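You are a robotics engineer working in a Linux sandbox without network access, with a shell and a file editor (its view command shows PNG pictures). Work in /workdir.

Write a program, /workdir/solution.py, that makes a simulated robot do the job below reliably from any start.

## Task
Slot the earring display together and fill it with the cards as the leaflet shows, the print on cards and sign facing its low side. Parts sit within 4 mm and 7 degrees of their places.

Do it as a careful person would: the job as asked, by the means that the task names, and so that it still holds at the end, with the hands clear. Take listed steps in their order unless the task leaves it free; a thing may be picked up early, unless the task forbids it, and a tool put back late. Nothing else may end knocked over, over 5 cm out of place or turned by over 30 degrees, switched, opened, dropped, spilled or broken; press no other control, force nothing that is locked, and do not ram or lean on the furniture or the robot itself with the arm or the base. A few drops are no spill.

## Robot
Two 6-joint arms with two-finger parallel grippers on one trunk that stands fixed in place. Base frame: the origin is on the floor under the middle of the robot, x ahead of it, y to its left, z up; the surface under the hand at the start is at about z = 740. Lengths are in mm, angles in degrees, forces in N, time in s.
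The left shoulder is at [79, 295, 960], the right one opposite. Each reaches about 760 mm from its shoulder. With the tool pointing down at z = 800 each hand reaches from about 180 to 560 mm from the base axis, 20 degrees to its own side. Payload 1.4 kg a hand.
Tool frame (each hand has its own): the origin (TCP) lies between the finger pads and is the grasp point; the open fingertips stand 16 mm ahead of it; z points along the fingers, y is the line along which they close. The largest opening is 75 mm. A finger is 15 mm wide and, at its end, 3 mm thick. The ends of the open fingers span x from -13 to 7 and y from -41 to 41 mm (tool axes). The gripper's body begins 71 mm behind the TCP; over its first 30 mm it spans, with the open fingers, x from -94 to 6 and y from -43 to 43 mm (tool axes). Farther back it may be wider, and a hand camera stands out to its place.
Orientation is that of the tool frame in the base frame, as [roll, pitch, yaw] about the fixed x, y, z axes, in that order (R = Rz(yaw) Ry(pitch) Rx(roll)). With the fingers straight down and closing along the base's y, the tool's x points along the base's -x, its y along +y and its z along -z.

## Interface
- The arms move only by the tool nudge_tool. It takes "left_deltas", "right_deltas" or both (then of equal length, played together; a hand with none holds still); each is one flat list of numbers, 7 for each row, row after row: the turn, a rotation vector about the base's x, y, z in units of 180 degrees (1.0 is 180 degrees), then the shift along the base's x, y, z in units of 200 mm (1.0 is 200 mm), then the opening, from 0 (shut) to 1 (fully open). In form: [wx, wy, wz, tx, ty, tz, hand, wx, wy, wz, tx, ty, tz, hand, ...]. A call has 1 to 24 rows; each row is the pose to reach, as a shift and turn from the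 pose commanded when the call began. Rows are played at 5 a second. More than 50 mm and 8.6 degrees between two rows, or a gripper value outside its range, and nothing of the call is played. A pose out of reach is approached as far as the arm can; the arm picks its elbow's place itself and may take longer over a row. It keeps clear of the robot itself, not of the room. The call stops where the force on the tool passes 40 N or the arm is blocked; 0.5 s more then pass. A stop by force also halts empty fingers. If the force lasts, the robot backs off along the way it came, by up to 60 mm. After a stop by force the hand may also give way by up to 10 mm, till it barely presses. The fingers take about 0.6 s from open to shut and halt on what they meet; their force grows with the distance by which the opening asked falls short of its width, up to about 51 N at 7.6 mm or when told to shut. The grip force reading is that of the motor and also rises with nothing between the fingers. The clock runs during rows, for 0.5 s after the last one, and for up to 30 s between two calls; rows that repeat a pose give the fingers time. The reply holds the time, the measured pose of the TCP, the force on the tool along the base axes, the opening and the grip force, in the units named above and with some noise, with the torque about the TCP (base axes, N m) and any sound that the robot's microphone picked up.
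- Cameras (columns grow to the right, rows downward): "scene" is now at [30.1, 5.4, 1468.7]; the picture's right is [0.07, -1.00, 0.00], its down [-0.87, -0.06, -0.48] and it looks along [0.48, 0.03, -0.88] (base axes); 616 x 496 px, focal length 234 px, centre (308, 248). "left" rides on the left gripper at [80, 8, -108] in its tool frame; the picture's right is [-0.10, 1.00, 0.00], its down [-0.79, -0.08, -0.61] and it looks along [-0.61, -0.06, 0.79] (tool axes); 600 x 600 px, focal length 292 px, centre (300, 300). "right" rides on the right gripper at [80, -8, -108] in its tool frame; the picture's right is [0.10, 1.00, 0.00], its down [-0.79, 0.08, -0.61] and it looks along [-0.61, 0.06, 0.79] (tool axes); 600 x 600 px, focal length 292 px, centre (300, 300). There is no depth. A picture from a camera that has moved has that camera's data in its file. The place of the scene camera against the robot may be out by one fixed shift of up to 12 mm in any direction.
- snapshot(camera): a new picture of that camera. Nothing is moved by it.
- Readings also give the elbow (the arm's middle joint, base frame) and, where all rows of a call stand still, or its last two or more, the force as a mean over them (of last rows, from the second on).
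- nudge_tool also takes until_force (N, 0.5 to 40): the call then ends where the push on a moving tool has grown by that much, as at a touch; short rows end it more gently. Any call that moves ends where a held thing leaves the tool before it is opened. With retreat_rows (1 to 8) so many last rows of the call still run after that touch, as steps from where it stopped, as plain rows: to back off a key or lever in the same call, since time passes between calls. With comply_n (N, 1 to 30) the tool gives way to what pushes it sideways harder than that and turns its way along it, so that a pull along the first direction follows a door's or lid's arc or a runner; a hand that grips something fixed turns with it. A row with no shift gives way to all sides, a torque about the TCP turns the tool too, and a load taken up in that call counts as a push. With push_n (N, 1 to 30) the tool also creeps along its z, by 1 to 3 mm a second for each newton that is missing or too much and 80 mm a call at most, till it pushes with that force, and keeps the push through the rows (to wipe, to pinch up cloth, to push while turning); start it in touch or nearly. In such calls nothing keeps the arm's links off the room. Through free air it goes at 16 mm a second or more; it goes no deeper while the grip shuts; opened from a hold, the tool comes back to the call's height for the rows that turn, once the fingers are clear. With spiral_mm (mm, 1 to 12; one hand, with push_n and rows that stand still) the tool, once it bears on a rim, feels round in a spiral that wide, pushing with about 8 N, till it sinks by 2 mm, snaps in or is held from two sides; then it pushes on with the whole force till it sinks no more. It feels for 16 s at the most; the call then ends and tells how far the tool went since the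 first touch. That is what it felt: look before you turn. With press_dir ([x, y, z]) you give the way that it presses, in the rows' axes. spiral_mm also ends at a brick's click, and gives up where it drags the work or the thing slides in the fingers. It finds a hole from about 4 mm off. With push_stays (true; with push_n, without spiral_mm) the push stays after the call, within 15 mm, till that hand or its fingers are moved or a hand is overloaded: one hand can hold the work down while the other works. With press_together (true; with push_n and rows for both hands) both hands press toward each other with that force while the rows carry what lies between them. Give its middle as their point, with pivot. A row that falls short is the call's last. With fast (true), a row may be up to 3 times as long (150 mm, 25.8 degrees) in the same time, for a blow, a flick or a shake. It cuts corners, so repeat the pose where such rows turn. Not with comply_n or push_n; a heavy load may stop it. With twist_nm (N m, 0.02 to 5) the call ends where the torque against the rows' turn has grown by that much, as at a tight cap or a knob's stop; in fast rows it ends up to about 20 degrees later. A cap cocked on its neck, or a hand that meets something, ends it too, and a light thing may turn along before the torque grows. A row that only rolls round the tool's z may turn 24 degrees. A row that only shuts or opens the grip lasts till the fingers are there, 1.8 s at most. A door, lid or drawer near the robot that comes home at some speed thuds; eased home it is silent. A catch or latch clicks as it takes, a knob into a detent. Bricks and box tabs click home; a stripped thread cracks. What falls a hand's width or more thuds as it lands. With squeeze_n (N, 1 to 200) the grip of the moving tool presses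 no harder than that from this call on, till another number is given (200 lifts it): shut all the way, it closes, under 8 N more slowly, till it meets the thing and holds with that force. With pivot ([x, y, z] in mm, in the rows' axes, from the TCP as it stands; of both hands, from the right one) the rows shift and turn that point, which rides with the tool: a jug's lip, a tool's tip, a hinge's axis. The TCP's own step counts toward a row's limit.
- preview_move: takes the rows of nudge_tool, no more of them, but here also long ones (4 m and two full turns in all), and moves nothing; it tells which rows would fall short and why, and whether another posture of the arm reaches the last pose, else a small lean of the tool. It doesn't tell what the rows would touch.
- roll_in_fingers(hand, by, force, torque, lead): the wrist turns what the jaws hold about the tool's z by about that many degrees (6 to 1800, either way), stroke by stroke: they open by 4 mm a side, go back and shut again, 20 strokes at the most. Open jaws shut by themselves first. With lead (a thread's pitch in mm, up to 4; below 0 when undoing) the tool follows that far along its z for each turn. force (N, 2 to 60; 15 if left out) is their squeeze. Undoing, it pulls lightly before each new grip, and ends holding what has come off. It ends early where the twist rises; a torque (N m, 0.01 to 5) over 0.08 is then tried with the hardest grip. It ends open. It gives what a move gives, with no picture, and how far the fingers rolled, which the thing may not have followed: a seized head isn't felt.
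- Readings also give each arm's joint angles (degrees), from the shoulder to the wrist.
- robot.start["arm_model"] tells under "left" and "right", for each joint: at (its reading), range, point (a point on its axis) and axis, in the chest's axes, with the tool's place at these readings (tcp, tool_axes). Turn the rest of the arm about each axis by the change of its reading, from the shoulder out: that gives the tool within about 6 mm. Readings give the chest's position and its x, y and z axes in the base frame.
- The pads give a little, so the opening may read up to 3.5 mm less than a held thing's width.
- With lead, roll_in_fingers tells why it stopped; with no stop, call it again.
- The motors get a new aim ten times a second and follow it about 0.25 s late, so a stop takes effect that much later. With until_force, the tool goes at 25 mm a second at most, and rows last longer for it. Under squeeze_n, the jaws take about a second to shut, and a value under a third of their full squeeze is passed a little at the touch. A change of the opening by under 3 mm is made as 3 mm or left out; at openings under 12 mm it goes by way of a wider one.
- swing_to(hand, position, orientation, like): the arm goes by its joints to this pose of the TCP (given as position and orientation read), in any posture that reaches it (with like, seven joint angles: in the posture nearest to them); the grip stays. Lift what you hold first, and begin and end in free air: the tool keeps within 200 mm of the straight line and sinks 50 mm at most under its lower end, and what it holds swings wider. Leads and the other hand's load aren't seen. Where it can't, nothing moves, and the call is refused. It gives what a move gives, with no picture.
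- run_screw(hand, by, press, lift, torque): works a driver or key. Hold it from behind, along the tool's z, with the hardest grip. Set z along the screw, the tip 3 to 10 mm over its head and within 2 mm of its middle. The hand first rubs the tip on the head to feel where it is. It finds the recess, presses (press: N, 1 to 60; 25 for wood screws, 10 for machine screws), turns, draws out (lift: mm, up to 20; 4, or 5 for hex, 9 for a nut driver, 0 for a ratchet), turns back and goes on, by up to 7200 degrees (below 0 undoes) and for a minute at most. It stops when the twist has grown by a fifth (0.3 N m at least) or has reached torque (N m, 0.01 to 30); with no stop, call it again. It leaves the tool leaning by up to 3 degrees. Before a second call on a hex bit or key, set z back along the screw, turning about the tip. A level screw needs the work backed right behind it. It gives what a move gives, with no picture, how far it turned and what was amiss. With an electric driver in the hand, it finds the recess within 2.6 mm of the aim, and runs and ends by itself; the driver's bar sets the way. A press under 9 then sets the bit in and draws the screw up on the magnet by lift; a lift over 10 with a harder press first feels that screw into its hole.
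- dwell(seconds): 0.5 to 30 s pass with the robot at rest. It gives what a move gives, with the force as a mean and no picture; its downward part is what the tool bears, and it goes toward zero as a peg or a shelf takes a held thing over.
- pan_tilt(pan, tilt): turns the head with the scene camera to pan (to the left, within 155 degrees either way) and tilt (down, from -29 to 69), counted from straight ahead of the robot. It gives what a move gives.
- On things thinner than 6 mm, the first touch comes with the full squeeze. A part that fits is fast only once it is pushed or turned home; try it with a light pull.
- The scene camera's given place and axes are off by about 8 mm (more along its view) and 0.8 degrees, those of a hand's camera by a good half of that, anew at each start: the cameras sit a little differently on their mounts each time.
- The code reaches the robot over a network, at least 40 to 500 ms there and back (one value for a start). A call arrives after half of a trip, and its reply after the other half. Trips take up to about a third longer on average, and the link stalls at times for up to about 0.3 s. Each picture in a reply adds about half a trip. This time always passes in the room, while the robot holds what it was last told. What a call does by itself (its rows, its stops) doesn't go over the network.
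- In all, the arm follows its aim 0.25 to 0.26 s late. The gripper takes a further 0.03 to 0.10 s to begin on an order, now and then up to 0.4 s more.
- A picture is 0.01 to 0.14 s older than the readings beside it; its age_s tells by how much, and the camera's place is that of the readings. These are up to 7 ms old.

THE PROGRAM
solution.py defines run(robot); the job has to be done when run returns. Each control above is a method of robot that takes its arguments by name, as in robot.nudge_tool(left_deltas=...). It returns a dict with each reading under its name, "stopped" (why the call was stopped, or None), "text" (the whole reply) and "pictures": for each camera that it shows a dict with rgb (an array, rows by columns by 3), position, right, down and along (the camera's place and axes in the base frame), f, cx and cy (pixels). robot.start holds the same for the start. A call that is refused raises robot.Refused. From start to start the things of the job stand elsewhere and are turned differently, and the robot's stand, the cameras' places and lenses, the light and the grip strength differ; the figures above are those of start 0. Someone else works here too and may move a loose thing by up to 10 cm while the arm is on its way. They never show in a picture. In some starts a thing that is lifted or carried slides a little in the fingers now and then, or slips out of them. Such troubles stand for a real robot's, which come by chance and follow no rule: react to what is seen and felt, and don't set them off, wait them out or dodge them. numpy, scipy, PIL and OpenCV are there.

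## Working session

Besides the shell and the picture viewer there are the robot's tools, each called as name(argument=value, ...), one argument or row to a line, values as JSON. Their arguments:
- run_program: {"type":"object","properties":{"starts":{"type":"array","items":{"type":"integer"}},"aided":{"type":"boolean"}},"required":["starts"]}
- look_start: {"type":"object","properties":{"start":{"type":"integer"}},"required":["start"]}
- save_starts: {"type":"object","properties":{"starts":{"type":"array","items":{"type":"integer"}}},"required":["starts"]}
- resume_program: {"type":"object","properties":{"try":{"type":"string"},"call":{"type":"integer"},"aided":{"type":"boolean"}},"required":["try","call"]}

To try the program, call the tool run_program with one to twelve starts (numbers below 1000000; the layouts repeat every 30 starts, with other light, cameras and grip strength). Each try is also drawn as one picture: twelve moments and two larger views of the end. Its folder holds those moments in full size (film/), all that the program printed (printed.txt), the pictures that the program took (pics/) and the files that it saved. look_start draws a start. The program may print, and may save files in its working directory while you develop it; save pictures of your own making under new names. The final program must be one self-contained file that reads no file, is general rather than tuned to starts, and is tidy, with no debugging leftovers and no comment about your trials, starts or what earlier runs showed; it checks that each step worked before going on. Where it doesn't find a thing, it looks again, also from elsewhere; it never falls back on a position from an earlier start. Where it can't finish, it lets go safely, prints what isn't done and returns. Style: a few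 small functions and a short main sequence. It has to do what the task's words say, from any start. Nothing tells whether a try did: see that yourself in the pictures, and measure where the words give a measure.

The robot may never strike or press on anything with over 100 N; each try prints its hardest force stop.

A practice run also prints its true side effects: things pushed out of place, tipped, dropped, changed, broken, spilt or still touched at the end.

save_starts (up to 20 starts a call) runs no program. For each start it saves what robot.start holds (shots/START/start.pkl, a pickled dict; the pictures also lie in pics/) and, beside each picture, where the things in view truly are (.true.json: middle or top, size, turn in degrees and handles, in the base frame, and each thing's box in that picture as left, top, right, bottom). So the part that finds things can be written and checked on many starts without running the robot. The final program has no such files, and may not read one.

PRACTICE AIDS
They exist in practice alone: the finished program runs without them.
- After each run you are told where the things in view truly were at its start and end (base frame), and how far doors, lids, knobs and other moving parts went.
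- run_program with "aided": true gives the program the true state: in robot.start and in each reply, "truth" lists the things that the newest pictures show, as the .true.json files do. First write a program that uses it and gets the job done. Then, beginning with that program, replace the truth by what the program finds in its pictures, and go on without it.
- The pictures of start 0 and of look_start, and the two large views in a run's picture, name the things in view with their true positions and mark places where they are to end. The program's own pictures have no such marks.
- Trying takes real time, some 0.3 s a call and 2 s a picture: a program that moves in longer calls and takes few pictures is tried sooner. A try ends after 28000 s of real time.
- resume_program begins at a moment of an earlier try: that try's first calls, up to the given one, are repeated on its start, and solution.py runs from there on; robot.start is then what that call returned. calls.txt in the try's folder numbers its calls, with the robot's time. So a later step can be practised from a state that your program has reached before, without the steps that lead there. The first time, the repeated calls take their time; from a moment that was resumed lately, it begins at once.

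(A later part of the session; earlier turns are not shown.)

```bash
cd /workdir && cat src/p5* src/p6*
```

```text
# ---------------------------------------------------------------- the work place

PLATE = np.array([block((-75, 160), (-420, 420), (835, 895))])
SHOULDERS = np.array([block((15, 110), (y - 50, y + 50), (895, 1060)) for y in (-300, 300)])
FREE = 18.0
# how far a thing may shift at a touch: on the table, in the fingers, and in a slot
LYING = np.array([1, 1, 0.003, 0.001, 0.001, 0.4])
PINCHED = np.array([0.6, 0.1, 0.6, 0.2, 0.8, 0.15])
SLOTTED = {SIDE: np.array([0.2, 0.15, 0.3, 0.9, 0.2, 0.1]), RAIL: np.array([0.6, 0.2, 0.5, 0.6, 0.25, 0.1]),
           CARD: np.array([0.3, 0.2, 0.3, 1.5, 0.3, 0.4]), SIGN: np.array([0.6, 0.3, 0.3, 1.0, 0.15, 0.15])}


class Bench:
    """The robot, the things that it has found, and the ways between them."""

    def __init__(self, robot):
        self.robot, self.belief, self.random = robot, Belief(), np.random.default_rng(0)
        self.table = Frame(self.belief, None, pose(z=TABLE_Z), (0, 0, 2, 0.1, 0.1, 0))
        self.arms = self.left, self.right = [Arm(robot, self.belief, name) for name in ("left", "right")]
        self.head = Frame(self.belief, None, np.eye(4), (7, 7, 11, 0.6, 0.6, 0.6))
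        self.things, self.free, self.heights = [], None, np.full(CELLS.shape[:2], TABLE_Z)
        self.margin = 40.0
        for arm in self.arms:
            self.belief.observe(self.table, arm, inv(self.table.pose) @ arm.pose, np.diag([0.06, 0.06, 0.06, 0, 0, 0]))
            fit(View(robot.start["pictures"][arm.name], arm.camera), arm.fingers, NOTHING)

    def other(self, arm):
        return self.right if arm is self.left else self.left

    def solids(self, *without):
        standing = [t.solids for t in self.things if t not in without and t.parent not in self.arms]
        return np.concatenate([PLATE] + standing)

    def clearance(self, arm, without=(), extra=NOTHING, alone=False):
        """A function that tells how far the arm, at some joint angles with some hand, is from everything."""
        fixed = np.concatenate([self.solids(*without), extra])
        other = np.concatenate([self.other(arm).solids, self.other(arm).claim])

        def clear(q, hand):
            body = arm.body(q, hand)
            points = np.concatenate([body.reshape(-1, 3), body.mean(1)])
            least = min(gap(body, fixed, 50), gap(body[:-1], SHOULDERS, 50), (points[:, 2] - self.heights[cell_of(points)]).min())
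            return least if alone else min(least, gap(body, other, 75) - 25)
        return clear

    # ---- looking

    def view(self, arm=None):
        """A new picture from a hand or from the head."""
        name = arm.name if arm else "scene"
        picture = self.robot.snapshot(camera=name)["pictures"][name]
        if arm:
            arm.read(camera_read(picture) @ inv(arm.mount))
        else:
            self.head.local = camera_read(picture)
        return View(picture, arm.camera if arm else self.head)

    def screens(self, camera, *without):
        bodies = [a.solids[:-3] if a.camera is camera else a.solids for a in self.arms]
        return np.concatenate([self.solids(*without)] + bodies)

    def slack(self, thing):
        return LYING if thing.parent is self.table else PINCHED if thing.parent in self.arms else SLOTTED.get(thing.shape, LYING)

    def touch(self, bearer, hard=1.0):
        """Allow for a thing, and all that stands on it, having shifted a little."""
        for thing in self.things:
            if thing.bearer is bearer:
                self.belief.fade(thing.index, 1 if thing is bearer else 0.9, self.slack(thing) * (hard if thing is bearer else 1))

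    def look(self, view):
        """Fit all things in a picture, the surest and plainest first; gives the share of each that was found."""
        def plain(thing):
            outline = Outline(view, thing.shape, inv(view.camera.pose) @ thing.pose, NOTHING)
            return thing.parent is self.table, len(outline.pixels) * thing.shape.size[1] * (3 if thing.shape is BASE else 1)
        for arm in self.arms:
            if view.camera is arm.camera and arm.opening > 25 and not arm.held:
                fit(view, arm.fingers, NOTHING, 0.6)
        for thing in self.things:
            if thing.parent is self.table:
                thing.doubt(LYING * (0.2 if thing.shape is BASE else 0.5))
        return {thing: fit(view, thing, self.screens(view.camera), loose=4 * self.slack(thing))
                for thing in sorted(self.things, key=plain, reverse=True) if thing.colour}

    def haze(self, camera, thing, anchors, solids):
        """How unsure a thing would be against the anchors after a picture from this camera pose."""
        def information(t):
            own = Outline(Lens(), t.shape, inv(camera) @ t.pose, moved(inv(t.pose), solids)).information(0.6)[1]
            back = adjoint(inv(t.pose) @ thing.pose)
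            return back.T @ own @ back
        loose = inv(sum(map(information, anchors)) + np.diag([0.3, 0.3, 0.3, 3, 3, 3])) if anchors else np.zeros((6, 6))
        seen = information(thing)
        return inv(inv(np.eye(6) + seen @ loose) @ seen + 0.1 * np.eye(6)).diagonal()

    def viewpoints(self, arm, middle, count):
        """Random joint angles from which the hand's camera sees a point, clear of everything."""
        clear, hand, found = self.clearance(arm), arm.hand, []
        least = (-180, 15, 170, -30, -28, 14) if self.margin == FREE else (-180, 30, 270, -30, -28, 14)
        for turn, slope, far, roll, across, up in self.random.uniform(least, (180, 75, 380, 30, 28, 36), (3000, 6)):
            sight = pose(*middle, rz=turn) @ pose(ry=90 + slope) @ pose(z=-far, rz=90 + roll)
            q = arm.joints(sight @ pose(rx=-up) @ pose(ry=across) @ inv(arm.camera.seat))
            if arm.leeway(q) > 4 and clear(q, hand) > self.margin + 5:
                found.append(q)
                if len(found) == count:
                    break
        return found

    def watch(self, arm, thing, anchors=(), elsewhere=False):
        """Take the hand's camera to where it sees a thing well, unless it does already."""
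        middle, weights = thing.solids.mean((0, 1)), (1, 1, 1, 0.3, 1, 1)
        solids, now = np.concatenate([self.solids(), self.other(arm).solids]), arm.true_q

        def cost(q):
            screens = np.concatenate([solids, arm.body(q, arm.hand)[:-3]])
            way = norm(q - now)
            haze = np.sqrt(self.haze(arm.tool(q) @ arm.camera.seat, thing, anchors, screens) @ weights)
            return haze * (1 + way / 500) * (3 if elsewhere and way < 35 else 1) * (0.7 if way == 0 else 1)
        options = self.viewpoints(arm, middle, 40) + [now] * (not elsewhere)
        for q in sorted(options, key=cost)[:6]:
            way = [] if q is now else self.route(arm, q)
            if way is not None:
                return self.go(arm, way)
        raise Trouble(f"no way to look at the {thing.name}")

    # ---- moving

    def wander(self, arm, q, towards):
        """Joint angles a random step on: up and in towards the shoulder, or part of the way to others."""
        if self.random.random() < 0.5:
            return q + (towards - q) * self.random.uniform(0, 0.7, 6) + self.random.normal((0, -5, 0, 0, 0, 0), 7)
        tool = arm.tool(q)
        inward = unit((arm.shoulder - tool)[:3, 3] * (1, 1, 0)) * self.random.uniform(-0.1, 1.2)
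        return arm.joints(pose(*self.random.uniform(15, 130) * (inward + self.random.normal((0, 0, 1), 0.2))) @ tool)

    def route(self, arm, goal):
        """Joint angles that lead the arm to a goal clear of everything, by a wide margin if it can; or None."""
        clear, hand = self.clearance(arm), arm.hand
        ends = [(arm.tool(q), clear(q, hand)) for q in (arm.true_q, goal)]

        def passable(q):
            here = arm.tool(q)[:3, 3]
            need = min(margin, *(max(room - 3, min(room - 0.5, 3)) + 0.15 * norm(here - tool[:3, 3]) for tool, room in ends))
            return clear(q, hand) >= need

        def joined(a, b):
            dense = arm.steps(a, b, 16)[::-1]
            return all(map(passable, dense[0::4] + dense[2::4] + dense[1::2]))

        def shortened(way):
            far = next((k for k in range(len(way) - 1, 1, -1) if joined(way[0], way[k])), 1)
            return way[far:] if far == len(way) - 1 else [way[far]] + shortened(way[far:])
        for margin, tries in ((max(self.margin, 32), 150), (self.margin, 900)):
            if joined(arm.true_q, goal):
                return [goal]
            trees = [[arm.true_q]], [[goal]]
            for k in range(tries):
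                own, other = trees[k % 2], trees[1 - k % 2]
                branch = own[self.random.integers(len(own))]
                q = self.wander(arm, branch[-1], other[0][0])
                if arm.leeway(q) > 2 and joined(branch[-1], q):
                    own.append(branch + [q])
                    near = min(other, key=lambda b: norm(b[-1] - q))
                    if joined(q, near[-1]):
                        return shortened(near + own[-1][::-1] if k % 2 else own[-1] + near[::-1])
        return None

    def go(self, arm, way):
        if way:
            arm.follow([q for q in way for _ in range(2)][:-1])

    def travel(self, arm, goal, then=()):
        """Go to a goal; the other arm makes way if it would be too near there or at the joint angles that follow."""
        other = self.other(arm)
        crowded = any(gap(arm.body(q, arm.hand), other.solids, 70) < 25 + FREE for q in [goal, *then])
        way = None if crowded else self.route(arm, goal)
        if way is None and norm(other.true_q - other.rest) > 10:
            self.go(other, self.route(other, other.rest))
            way = self.route(arm, goal)
        if way is None:
            raise Trouble(f"no free way for the {arm.name} arm")
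        self.go(arm, way)

    def park(self):
        for arm in self.arms:
            if norm(arm.true_q - arm.rest) > 10:
                self.travel(arm, arm.rest)

    def way_out(self, arm, clear, tool, hand, rise=0.0):
        """Joint angles from a tool pose, first risen upright, out to free air; and the least room on that way."""
        inward = unit((arm.shoulder - tool)[:3, 3] * (1, 1, 0))
        best = None, -99.0
        for direction in unit(np.array([(0, 0, 1), (0, 0, 1) - tool[:3, 2], 0.45 * inward + (0, 0, 1)])):
            way, least = [], 99.0
            for length in range(0, 150, 8):
                way.append(arm.joints(pose(*direction * length) @ raised(tool, rise)))
                room = clear(way[-1], hand)
                least = min(least, arm.leeway(way[-1]), room + max(4 - length / 4, 0))
                if least <= best[1] or least < 0:
                    break
                if room > FREE - length / 16 and length >= 16:
                    best = way, least
                    break
            if best[1] > 5:
                break
        return best


# ---------------------------------------------------------------- finding the parts

ROUGH = (6, 6, 0.1, 0.02, 0.02, 2.5)
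CARD_COLOURS = ("red", "yellow", "green")
SPOTS = [(190, 0), (190, 270), (190, -270), (400, 0), (400, 400), (400, -400), (620, 200), (620, -200)]


class Survey(Bench):
    """Finds the kit at the start, and again whatever has been moved."""

    def __init__(self, robot):
        super().__init__(robot)

        def loose(name, shape, colour, yaw):
            return Thing(name, shape, colour, self.table, pose(rz=yaw), np.zeros(6))
        self.base = loose("base", BASE, "walnut", -90)
        self.stand = loose("holder of the sides", SIDE_HOLDER, "wood", 0)
        self.holder = loose("card holder", CARD_HOLDER, "wood", -90)
        self.rails = [loose("rail", RAIL, "wood", 90) for _ in range(3)]
        slotted = (0.3, 0.2, 0.1, 0.7, 0.1, 0.2)
        self.sides = [Thing("side", SIDE, "white", self.stand, pose(0, y, 6), slotted) for y in (0, -52)]
        self.sign = Thing("sign", SIGN, "blue", self.stand, pose(0, 52, 6, rz=180), slotted)
        self.cards = [Thing("card", CARD, None, self.holder, pose(x, y, 6), (0.4, 0.3, 0.3, 2.5, 0.3, 0.6))
                      for y in (54.6, -3.4, -61.4) for x in (-66, 0, 66)]
        self.seats = {}

    def lying(self, place):
        """A pose laid flat on the table, as seen from the table."""
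        place = inv(self.table.pose) @ place
        return pose(*place[:2, 3], rz=heading(place))

    def group(self, thing):
        """A thing and all that stands on it."""
        return [thing] + [t for t in self.sides + self.rails + self.cards + [self.sign] if t.bearer is thing is not t]

    def locate(self, view, thing):
        """Search a whole picture for a thing that lies on the table."""
        group, belief, former = self.group(thing), self.belief, (thing.parent, thing.seat)
        solids, trials = self.screens(view.camera, *group), []

        def trial(place):
            thing.put(self.table, place, 40 * LYING)
            belief.observe(view.camera, thing, belief.between(view.camera, thing)[0], np.diag([0.06, 0.06, 0, 0, 0, 0.2]))
            return fit(view, thing, np.concatenate([solids] + [t.solids for t in group])) or 0
        before = belief.x.copy(), belief.P.copy()
        for score, place in candidates(view, thing, solids):
            place = place if place[:2, 0] @ former[1][:2, 0] > 0 else place @ pose(rz=180)
            if gap(moved(self.table.pose @ place, thing.shape.solids), self.solids(*group)) > -6:
                trials.append((trial(place) + score / 2, place))
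                belief.x, belief.P = before[0].copy(), before[1].copy()
        merit, place = max(trials, key=lambda t: t[0], default=(0, None))
        if merit < 1.1:
            thing.put(*former, ROUGH)
            return False
        self.things += [t for t in group if t not in self.things]
        trial(place)
        thing.doubt(3 * LYING)
        return True

    def overview(self, pan):
        self.park()
        self.robot.pan_tilt(pan=pan, tilt=60)
        self.head.doubt((1, 1, 1, 0.1, 0.1, 0.1))
        return self.view()

    def search(self, thing):
        """Look for a thing from the head, and then from the hands all over the table."""
        if any(self.locate(self.overview(pan), thing) for pan in (0, 20, -20)):
            return
        for x, y in SPOTS:
            arm, dummy = self.arms[y < 0], Thing("table", RAIL, None, self.table, pose(x, y, rz=90), [0] * 6)
            self.watch(arm, dummy)
            view = self.view(arm)
            self.look(view)
            if self.locate(view, thing):
                return
        raise Trouble(f"the {thing.name} is nowhere to be seen")

    def confirm(self, arm, thing):
        """Is a thing on the table still where it was? If not, find it."""
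        thing.doubt(2 * LYING)
        view = self.view(arm)
        if (self.look(view)[thing] or 0) > 0.4:
            return True
        if not self.locate(view, thing):
            self.search(thing)
        return False

    def tints(self, view):
        """For each card, how much of each colour the picture shows on its upper part."""
        eye, solids, tints = view.camera.pose[:3, 3], self.screens(view.camera, *self.cards), []
        for card in self.cards:
            points = moved(card.pose, np.mgrid[-15:16:5, :1, 42:55:4].reshape(3, -1).T)
            pixels = view.project(moved(inv(view.camera.pose), points))
            others = np.concatenate([solids] + [c.solids for c in self.cards if c is not card])
            seen = ~hidden(eye, points, others) & (abs(pixels - view.centre) < view.centre).all(1)
            area = abs(unit(eye - points) @ card.pose[:3, 1]) * (view.f / norm(eye - points, axis=1)) ** 2
            tints.append([likeness(view.at(pixels[None])[0], colour) @ (seen * area) for colour in CARD_COLOURS])
        return np.array(tints)

    def survey(self):
        overview = self.overview(0)
        for thing in (self.base, self.stand, self.holder):
            if not self.locate(overview, thing):
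                self.search(thing)
        missing = [rail for rail in self.rails if not self.locate(overview, rail)]
        self.free, self.heights = lay_of_land(overview, self.solids()[1:])
        tints = self.tints(overview)
        for arm, holder in zip(self.arms, (self.holder, self.stand)):
            for thing in (holder, self.base, holder, self.base):
                self.watch(arm, thing, elsewhere=True)
                view = self.view(arm)
                self.look(view)
                tints += self.tints(view)
            self.park()
        for card, column in zip(self.cards, linear_sum_assignment(np.repeat(-unit(tints), 3, 1))[1]):
            card.colour = CARD_COLOURS[column // 3]
            card.name = card.colour + " card"
        self.margin = FREE
        for rail in missing:
            self.search(rail)
        self.free, self.heights = lay_of_land(self.overview(0), self.solids()[1:])
```

```bash
cd /workdir && cat src/p7*
```

```text
# ---------------------------------------------------------------- taking and setting in parts

def grips(spots, tilts, frames=(np.eye(4),)):
    """Tool poses on a board's faces, tilted in its plane, each with how unhandy it is."""
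    return [(cost + abs(tilt) / 20, frame @ pose(x, 0, z, rz=flip) @ pose(ry=180 - tilt * np.cos(flip * RAD)))
            for frame in frames for x, z, cost in spots for tilt in tilts for flip in (0, 180)]


# how a part is held: the grips, and the fingers' gap, open and shut
Handle = namedtuple("Handle", "grips opening width")
HANDLES = {
    SIDE: Handle(grips([(22, 88, 0), (25, 95, 0.5), (15, 82, 0.5), (32, 86, 0.5)], (25, 32, 39, 46, 53))
                 + grips([(62, 168, 9), (-8, 58, 9), (-52, 31, 9)], (0, -20, 20, -40, 40)), 20, 6),
    RAIL: Handle(grips([(x, z, abs(x) / 25 + z - 20) for x in (0, -30, 30, -60, 60) for z in (20, 23)], (0, -15, 15, -28, 28, -40, 40))
                 + grips([(x, 13, 8 + abs(x) / 25) for x in (0, -50, 50)], (0, -25, 25),
                         [pose(z=8 + abs(lean) / 6, rx=lean) for lean in (-32, -22, -12, 12, 22, 32)]), 32, 18),
    CARD: Handle(grips([(0, 59, 0)], (0, -10, 10, -20, 20, -30, 30, -38, 38)), 14, 1.5),
    SIGN: Handle(grips([(x, 42, abs(x) / 25) for x in (0, -25, 25, -50, 50)], (0, -12, 12, -24, 24, -36, 36, -48, 48)), 16, 3),
    BASE: Handle(grips([(x, 29, abs(x) / 40) for x in (0, -40, 40)], (0, -20, 20, -35, 35),
                       [pose(112, rz=90), pose(-112, rz=-90)]), 22, 12.5)}
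Plan = namedtuple("Plan", "arm grip cost spare goal merit", defaults=(None, 0))
# where to try a part next that has not gone in, along and across its slot
NUDGES = [(0, 0), (0, 0), (0, 0.8), (0, -0.8), (1.2, 0), (-1.2, 0), (0, 1.6), (0, -1.6)] * 2


class Seat:
    """Where a part belongs: on one thing or across two, how deep it sinks there, and with what force."""

    def __init__(self, bearers, place, depth, force):
        self.bearers, self.place, self.depth, self.force = bearers, place, depth, force
        self.parent = bearers[0] if len(bearers) == 1 else bearers[0].parent
        self.anchors = list({self.parent.bearer, *bearers})

    @property
    def pose(self):
        if len(self.bearers) == 1:
            return self.parent.pose @ self.place
        a, b = ((side.pose @ self.place)[:3, 3] for side in self.bearers)
        along = unit(b - a)
        across = unit(np.cross(self.parent.pose[:3, 2], along))
        return np.r_[np.c_[along, across, np.cross(along, across), (a + b) / 2], [(0, 0, 0, 1)]]

    def offset(self, part):
        return unpose(inv(self.pose) @ part.pose)

    def height(self, part):
        """How far the higher end of a part is from being home."""
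        off = self.offset(part)
        return off[2] + abs(off[4]) * RAD * min(part.shape.size[0] / 2, 100)

    def holds(self, part):
        return abs(self.height(part)) < 2.2 and (abs(self.offset(part)) < (2.8, 2.5, 2.5, 6, 3, 3)).all()


def reach(arm, tool):
    """How many degrees the joints have to spare at a tool pose and a little over it."""
    spare = arm.leeway(arm.joints(tool))
    return spare if spare < 0 else min(spare, arm.leeway(arm.joints(raised(tool, 28))), 12)


def aimed(plan, goal):
    """A plan carried on to a goal; a stretched arm is not steady there, and a leaning hand is only good on the table."""
    tool = goal @ plan.grip
    spare = min(plan.spare, reach(plan.arm, tool))
    if spare < 0.5 or (abs(plan.grip[2, 1]) > 0.1 and goal[2, 3] > TABLE_Z + 5):
        return plan._replace(merit=-99)
    return plan._replace(goal=goal, merit=spare / 2 - plan.cost - max(66 - plan.arm.joints(tool)[2], 0) / 8)


class Handling(Survey):
    """Takes parts from where they are to their seats."""

    def takings(self, part, shift=np.eye(4)):
        """The arms and grips that reach a part, or would after a shift."""
        if part.parent in self.arms:
            return [Plan(part.parent, inv(part.seat), 0, 12)]
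        plans = [Plan(arm, grip, cost, reach(arm, shift @ level(part.pose) @ grip))
                 for arm in self.arms if not arm.held for cost, grip in HANDLES[part.shape].grips]
        return [plan for plan in plans if plan.spare > 0.5]

    def bare_way(self, arm, part, place, tool):
        """The way of the open hand from a part at a place out to free air, and the room on it."""
        solids = moved(place, part.shape.solids) if part is not self.base else NOTHING
        clear = self.clearance(arm, [part], solids, alone=True)
        return self.way_out(arm, clear, tool, jaws(HANDLES[part.shape].opening))

    def laden_way(self, arm, part, place, tool):
        """The way of the hand with a part from over a place out to free air, and the room on it."""
        hand = np.concatenate([jaws(part.shape.size[1]), moved(inv(tool) @ place, part.shape.solids)])
        return self.way_out(arm, self.clearance(arm, [part], alone=True), tool, hand, 20)

    def plan(self, part, goals, near=None):
        """The best way of holding a part on its way to one of these poses, or where it is near a point; or None."""
        here, best = level(part.pose), None
        options = [aimed(plan, goal) for plan in self.takings(part) for goal in goals]
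        if near is not None:
            options = [plan._replace(merit=plan.merit - norm((here @ plan.grip)[:2, 3] - near[:2]) / 8) for plan in options]
        for plan in sorted((plan for plan in options if plan.merit > -99), key=lambda plan: -plan.merit):
            room, need = 8, max(best.merit - plan.merit, 0) if best else 0
            for way in (self.bare_way, self.laden_way)[:1 if near is not None else 2]:
                for place in (plan.goal, here)[:1 if plan.arm.held else 2]:
                    if room > need:
                        room = min(room, way(plan.arm, part, place, place @ plan.grip)[1])
            if room > need:
                best = plan._replace(merit=plan.merit + room)
        return best

    def withdraw(self, arm, part):
        """Open the fingers and take them away from a part."""
        arm.grip(HANDLES[part.shape].opening)
        way = self.bare_way(arm, part, part.pose, arm.pose)[0]
        arm.follow(way[1:] if way else [arm.joints(raised(arm.pose, height)) for height in (10, 25, 40)], pace=16)
        arm.claim = NOTHING

    def close_on(self, part, plan):
        """Put the fingers round a part and shut them; False if it is not there."""
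        arm, grip, handle, bearer = plan.arm, plan.grip, HANDLES[part.shape], part.bearer
        way = self.bare_way(arm, part, level(part.pose), level(part.pose) @ grip)[0]
        if way is None:
            return False
        arm.grip(handle.opening)
        self.travel(arm, way[-1], way)
        if not self.confirm(arm, bearer):
            return False
        way = self.bare_way(arm, part, level(part.pose), level(part.pose) @ grip)[0] or way
        if len(way) > 4:
            arm.follow(way[:2:-1], pace=16)
            if not self.confirm(arm, bearer):
                return False
        over = arm.tool(way[2])[:3, 3] - arm.tool(way[0])[:3, 3]
        arm.hover(pose(*over) @ level(part.pose), grip, (1.5, 1.0, 2.5, 1, 1, 1))
        arm.pull(level(part.pose) @ grip)
        if (arm.pose @ inv(grip) - part.pose)[2, 3] > 1.5:
            arm.pull(level(part.pose) @ grip)
        off = unpose(grip @ inv(arm.pose) @ part.pose) * (1, 0, 1, 0, 1, 0)
        arm.grip(0)
        self.touch(bearer, 4)
        if not max(handle.width - 2.5, 0.3) < arm.opening < handle.width * (1 + abs(grip[2, 1])) + 1.5:
            self.withdraw(arm, part)
            return False
        part.put(arm, inv(grip) @ pose(*off), 1.3 * PINCHED)
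        arm.held = part
        return True

    def take(self, part, goals):
        """Lift a part so that it can go to one of these poses; gives the arm and that pose."""
        for _ in range(4):
            plan = self.plan(part, goals())
            if plan is None:
                raise Trouble(f"the {part.name} is out of reach")
            arm = plan.arm
            if not arm.held and self.close_on(part, plan):
                self.seats.pop(part, None)
                rise = [arm.joints(raised(arm.pose, height)) for height in (4, 10)]
                arm.follow(rise + (self.laden_way(arm, part, part.pose, arm.pose)[0] or []), pace=12)
            if arm.held:
                return arm, plan.goal
        raise Trouble(f"the {part.name} could not be taken")

    def carry(self, arm, part, goal):
        """Bring a held part to the free air by a pose; gives the way on from there."""
        tool = goal @ inv(part.seat)
        way = self.laden_way(arm, part, goal, tool)[0] or [arm.joints(raised(tool, rise)) for rise in (20, 26)]
        if arm.leeway(way[1]) < -2:
            raise Trouble(f"the place of the {part.name} is out of reach")
        self.travel(arm, way[-1], way)
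        arm.claim = arm.body(way[0], arm.hand)
        part.doubt(3 * PINCHED)
        return way[:0:-1]

    def release(self, arm, part, parent):
        arm.relax()
        if parent is self.table:
            part.put(parent, self.lying(part.pose), ROUGH)
        else:
            part.put(parent, inv(parent.pose) @ part.pose, 1.5 * SLOTTED[part.shape])
        arm.held = None
        self.withdraw(arm, part)

    def inspect(self, arm, part):
        """See from both hands how a part stands on the display or to it; False if either is not made out."""
        self.touch(self.base, 0.7)
        part.doubt(self.slack(part))
        found = [self.look(self.view(eye)) for eye in (self.other(arm), arm)]
        return all(max(shares[thing] or 0 for shares in found) > 0.33 for thing in (part, self.base))

    def behold(self, arm, part, seat, elsewhere=False):
        """Bring the other hand to where it sees a part at its seat, and inspect it."""
        for attempt in range(4):
            self.watch(self.other(arm), part, seat.anchors, elsewhere or attempt > 0)
            if self.inspect(arm, part):
                return
            part.doubt(5 * self.slack(part))
            if not self.confirm(self.other(arm), self.base):
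                raise Trouble("the display has been moved")
        raise Trouble(f"the {part.name} cannot be made out")

    def press_home(self, arm, part, seat, point):
        """Press on a point, ever harder, until a part that has entered its seat is seen to be home."""
        for force in seat.force * np.array([1, 1.7, 2.3]):
            arm.press(point, force)
            arm.press(point, 1)
            self.inspect(arm, part)
            if not 1.6 < seat.height(part) < seat.depth - 1.5:
                break
        return seat.height(part) < 2

    def lift_out(self, arm, part, seat):
        arm.relax()
        arm.follow([arm.joints(raised(arm.pose, rise)) for rise in np.linspace(2, seat.depth + 9 - seat.offset(part)[2], 4)], pace=10)

    def insert(self, arm, part, seat):
        """Lower a held part at its seat until it goes in, and press it home."""
        tolerance, drift = np.array([0.7, 0.5, 3, 1.0, 0.6, 60 / part.shape.size[0]]), 0.0
        for attempt, (along, across) in enumerate(NUDGES):
            arm.hover(seat.pose @ pose(along - drift, across, seat.depth + 6), inv(part.seat), 3)
            if attempt % 3 == 2 or not self.inspect(arm, part):
                self.behold(arm, part, seat, elsewhere=True)
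            aim = seat.pose @ pose(along - drift, across)
            if not arm.hover(raised(aim, seat.depth + 4.5), inv(part.seat), tolerance):
                continue
            arm.pull(raised(aim, seat.depth - 8) @ inv(part.seat))
            arm.press(part.pose[:3, 3], 3)
            if seat.offset(part)[2] < seat.depth - 2.2:
                if self.press_home(arm, part, seat, part.pose[:3, 3]):
                    return
                drift = np.clip(drift + 0.7 * seat.offset(part)[0], -2, 2) if part.shape is RAIL else 0
            self.lift_out(arm, part, seat)
        raise Trouble(f"the {part.name} does not go in")

    def fit_in(self, part, seat):
        turns = (0, 180) if part.shape is RAIL else (0,)
        arm, goal = self.take(part, lambda: [seat.pose @ pose(rz=turn) for turn in turns])
        if goal[:3, 0] @ seat.pose[:3, 0] < 0:
            part.put(arm, part.seat @ pose(rz=180), 1.3 * PINCHED)
        way = self.carry(arm, part, seat.pose)
        self.behold(arm, part, seat)
        arm.follow(way, pace=16)
        self.insert(arm, part, seat)
        self.seats[part] = seat
        self.release(arm, part, seat.parent)
        self.inspect(arm, part)
        self.mend()

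    def reseat(self, part):
        """Press a part home again, by itself or by a rail on it; or else take it out and set it in anew."""
        seat, load = self.seats[part], [other for other in self.seats if part in self.seats[other].bearers]
        high = moved(part.pose, np.clip(-100 * seat.offset(part)[4], -0.5 * part.shape.size[0], 0.5 * part.shape.size[0]) * np.eye(3)[0])
        plans = [(self.plan(p, [level(p.pose)], high), p) for p in [part] + load if p is part or p.shape is RAIL]
        plan, handle = max(plans, key=lambda p: p[0].merit if p[0] else -99)
        if plan is None:
            raise Trouble(f"the {part.name} does not sit right and is out of reach")
        if self.close_on(handle, plan):
            arm = plan.arm
            self.behold(arm, part, seat)
            if not (seat.height(part) > 1.6 and self.press_home(arm, part, seat, arm.pose[:3, 3])) and not load:
                del self.seats[part]
                self.lift_out(arm, part, seat)
                self.insert(arm, part, seat)
                self.seats[part] = seat
            self.release(arm, handle, self.seats[handle].parent)
            self.inspect(arm, part)

    def mend(self):
        """See to it that all parts that have been set in sit right."""
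        for _ in range(6):
            faulty = [part for part, seat in self.seats.items() if not seat.holds(part)]
            if not faulty:
                return
            self.behold(self.right, faulty[0], self.seats[faulty[0]], elsewhere=True)
            if not self.seats[faulty[0]].holds(faulty[0]):
                self.reseat(faulty[0])
        raise Trouble(f"the {faulty[0].name} does not sit right")

    def recover(self):
        """After a mishap: get the hands clear, and find all that may have moved."""
        for arm in self.arms:
            part, arm.claim = arm.held, NOTHING
            if part and arm.opening < 0.3:
                arm.held = None
                self.things.remove(part)
                part.put(self.table, self.lying(part.pose), ROUGH)
            elif part is self.base or part in self.seats:
                self.release(arm, part, self.seats[part].parent if part in self.seats else self.table)
            if self.clearance(arm, alone=True)(arm.true_q, arm.hand) < FREE:
                arm.follow([arm.joints(raised(arm.pose, rise)) for rise in (5, 15, 30)], pace=12)
        view = self.overview(0)
        shares = self.look(view)
        for thing in [self.base, self.stand, self.holder] + self.rails:
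            if thing.parent is self.table and (shares.get(thing) or 0) < 0.4 and not self.locate(view, thing):
                self.search(thing)
```

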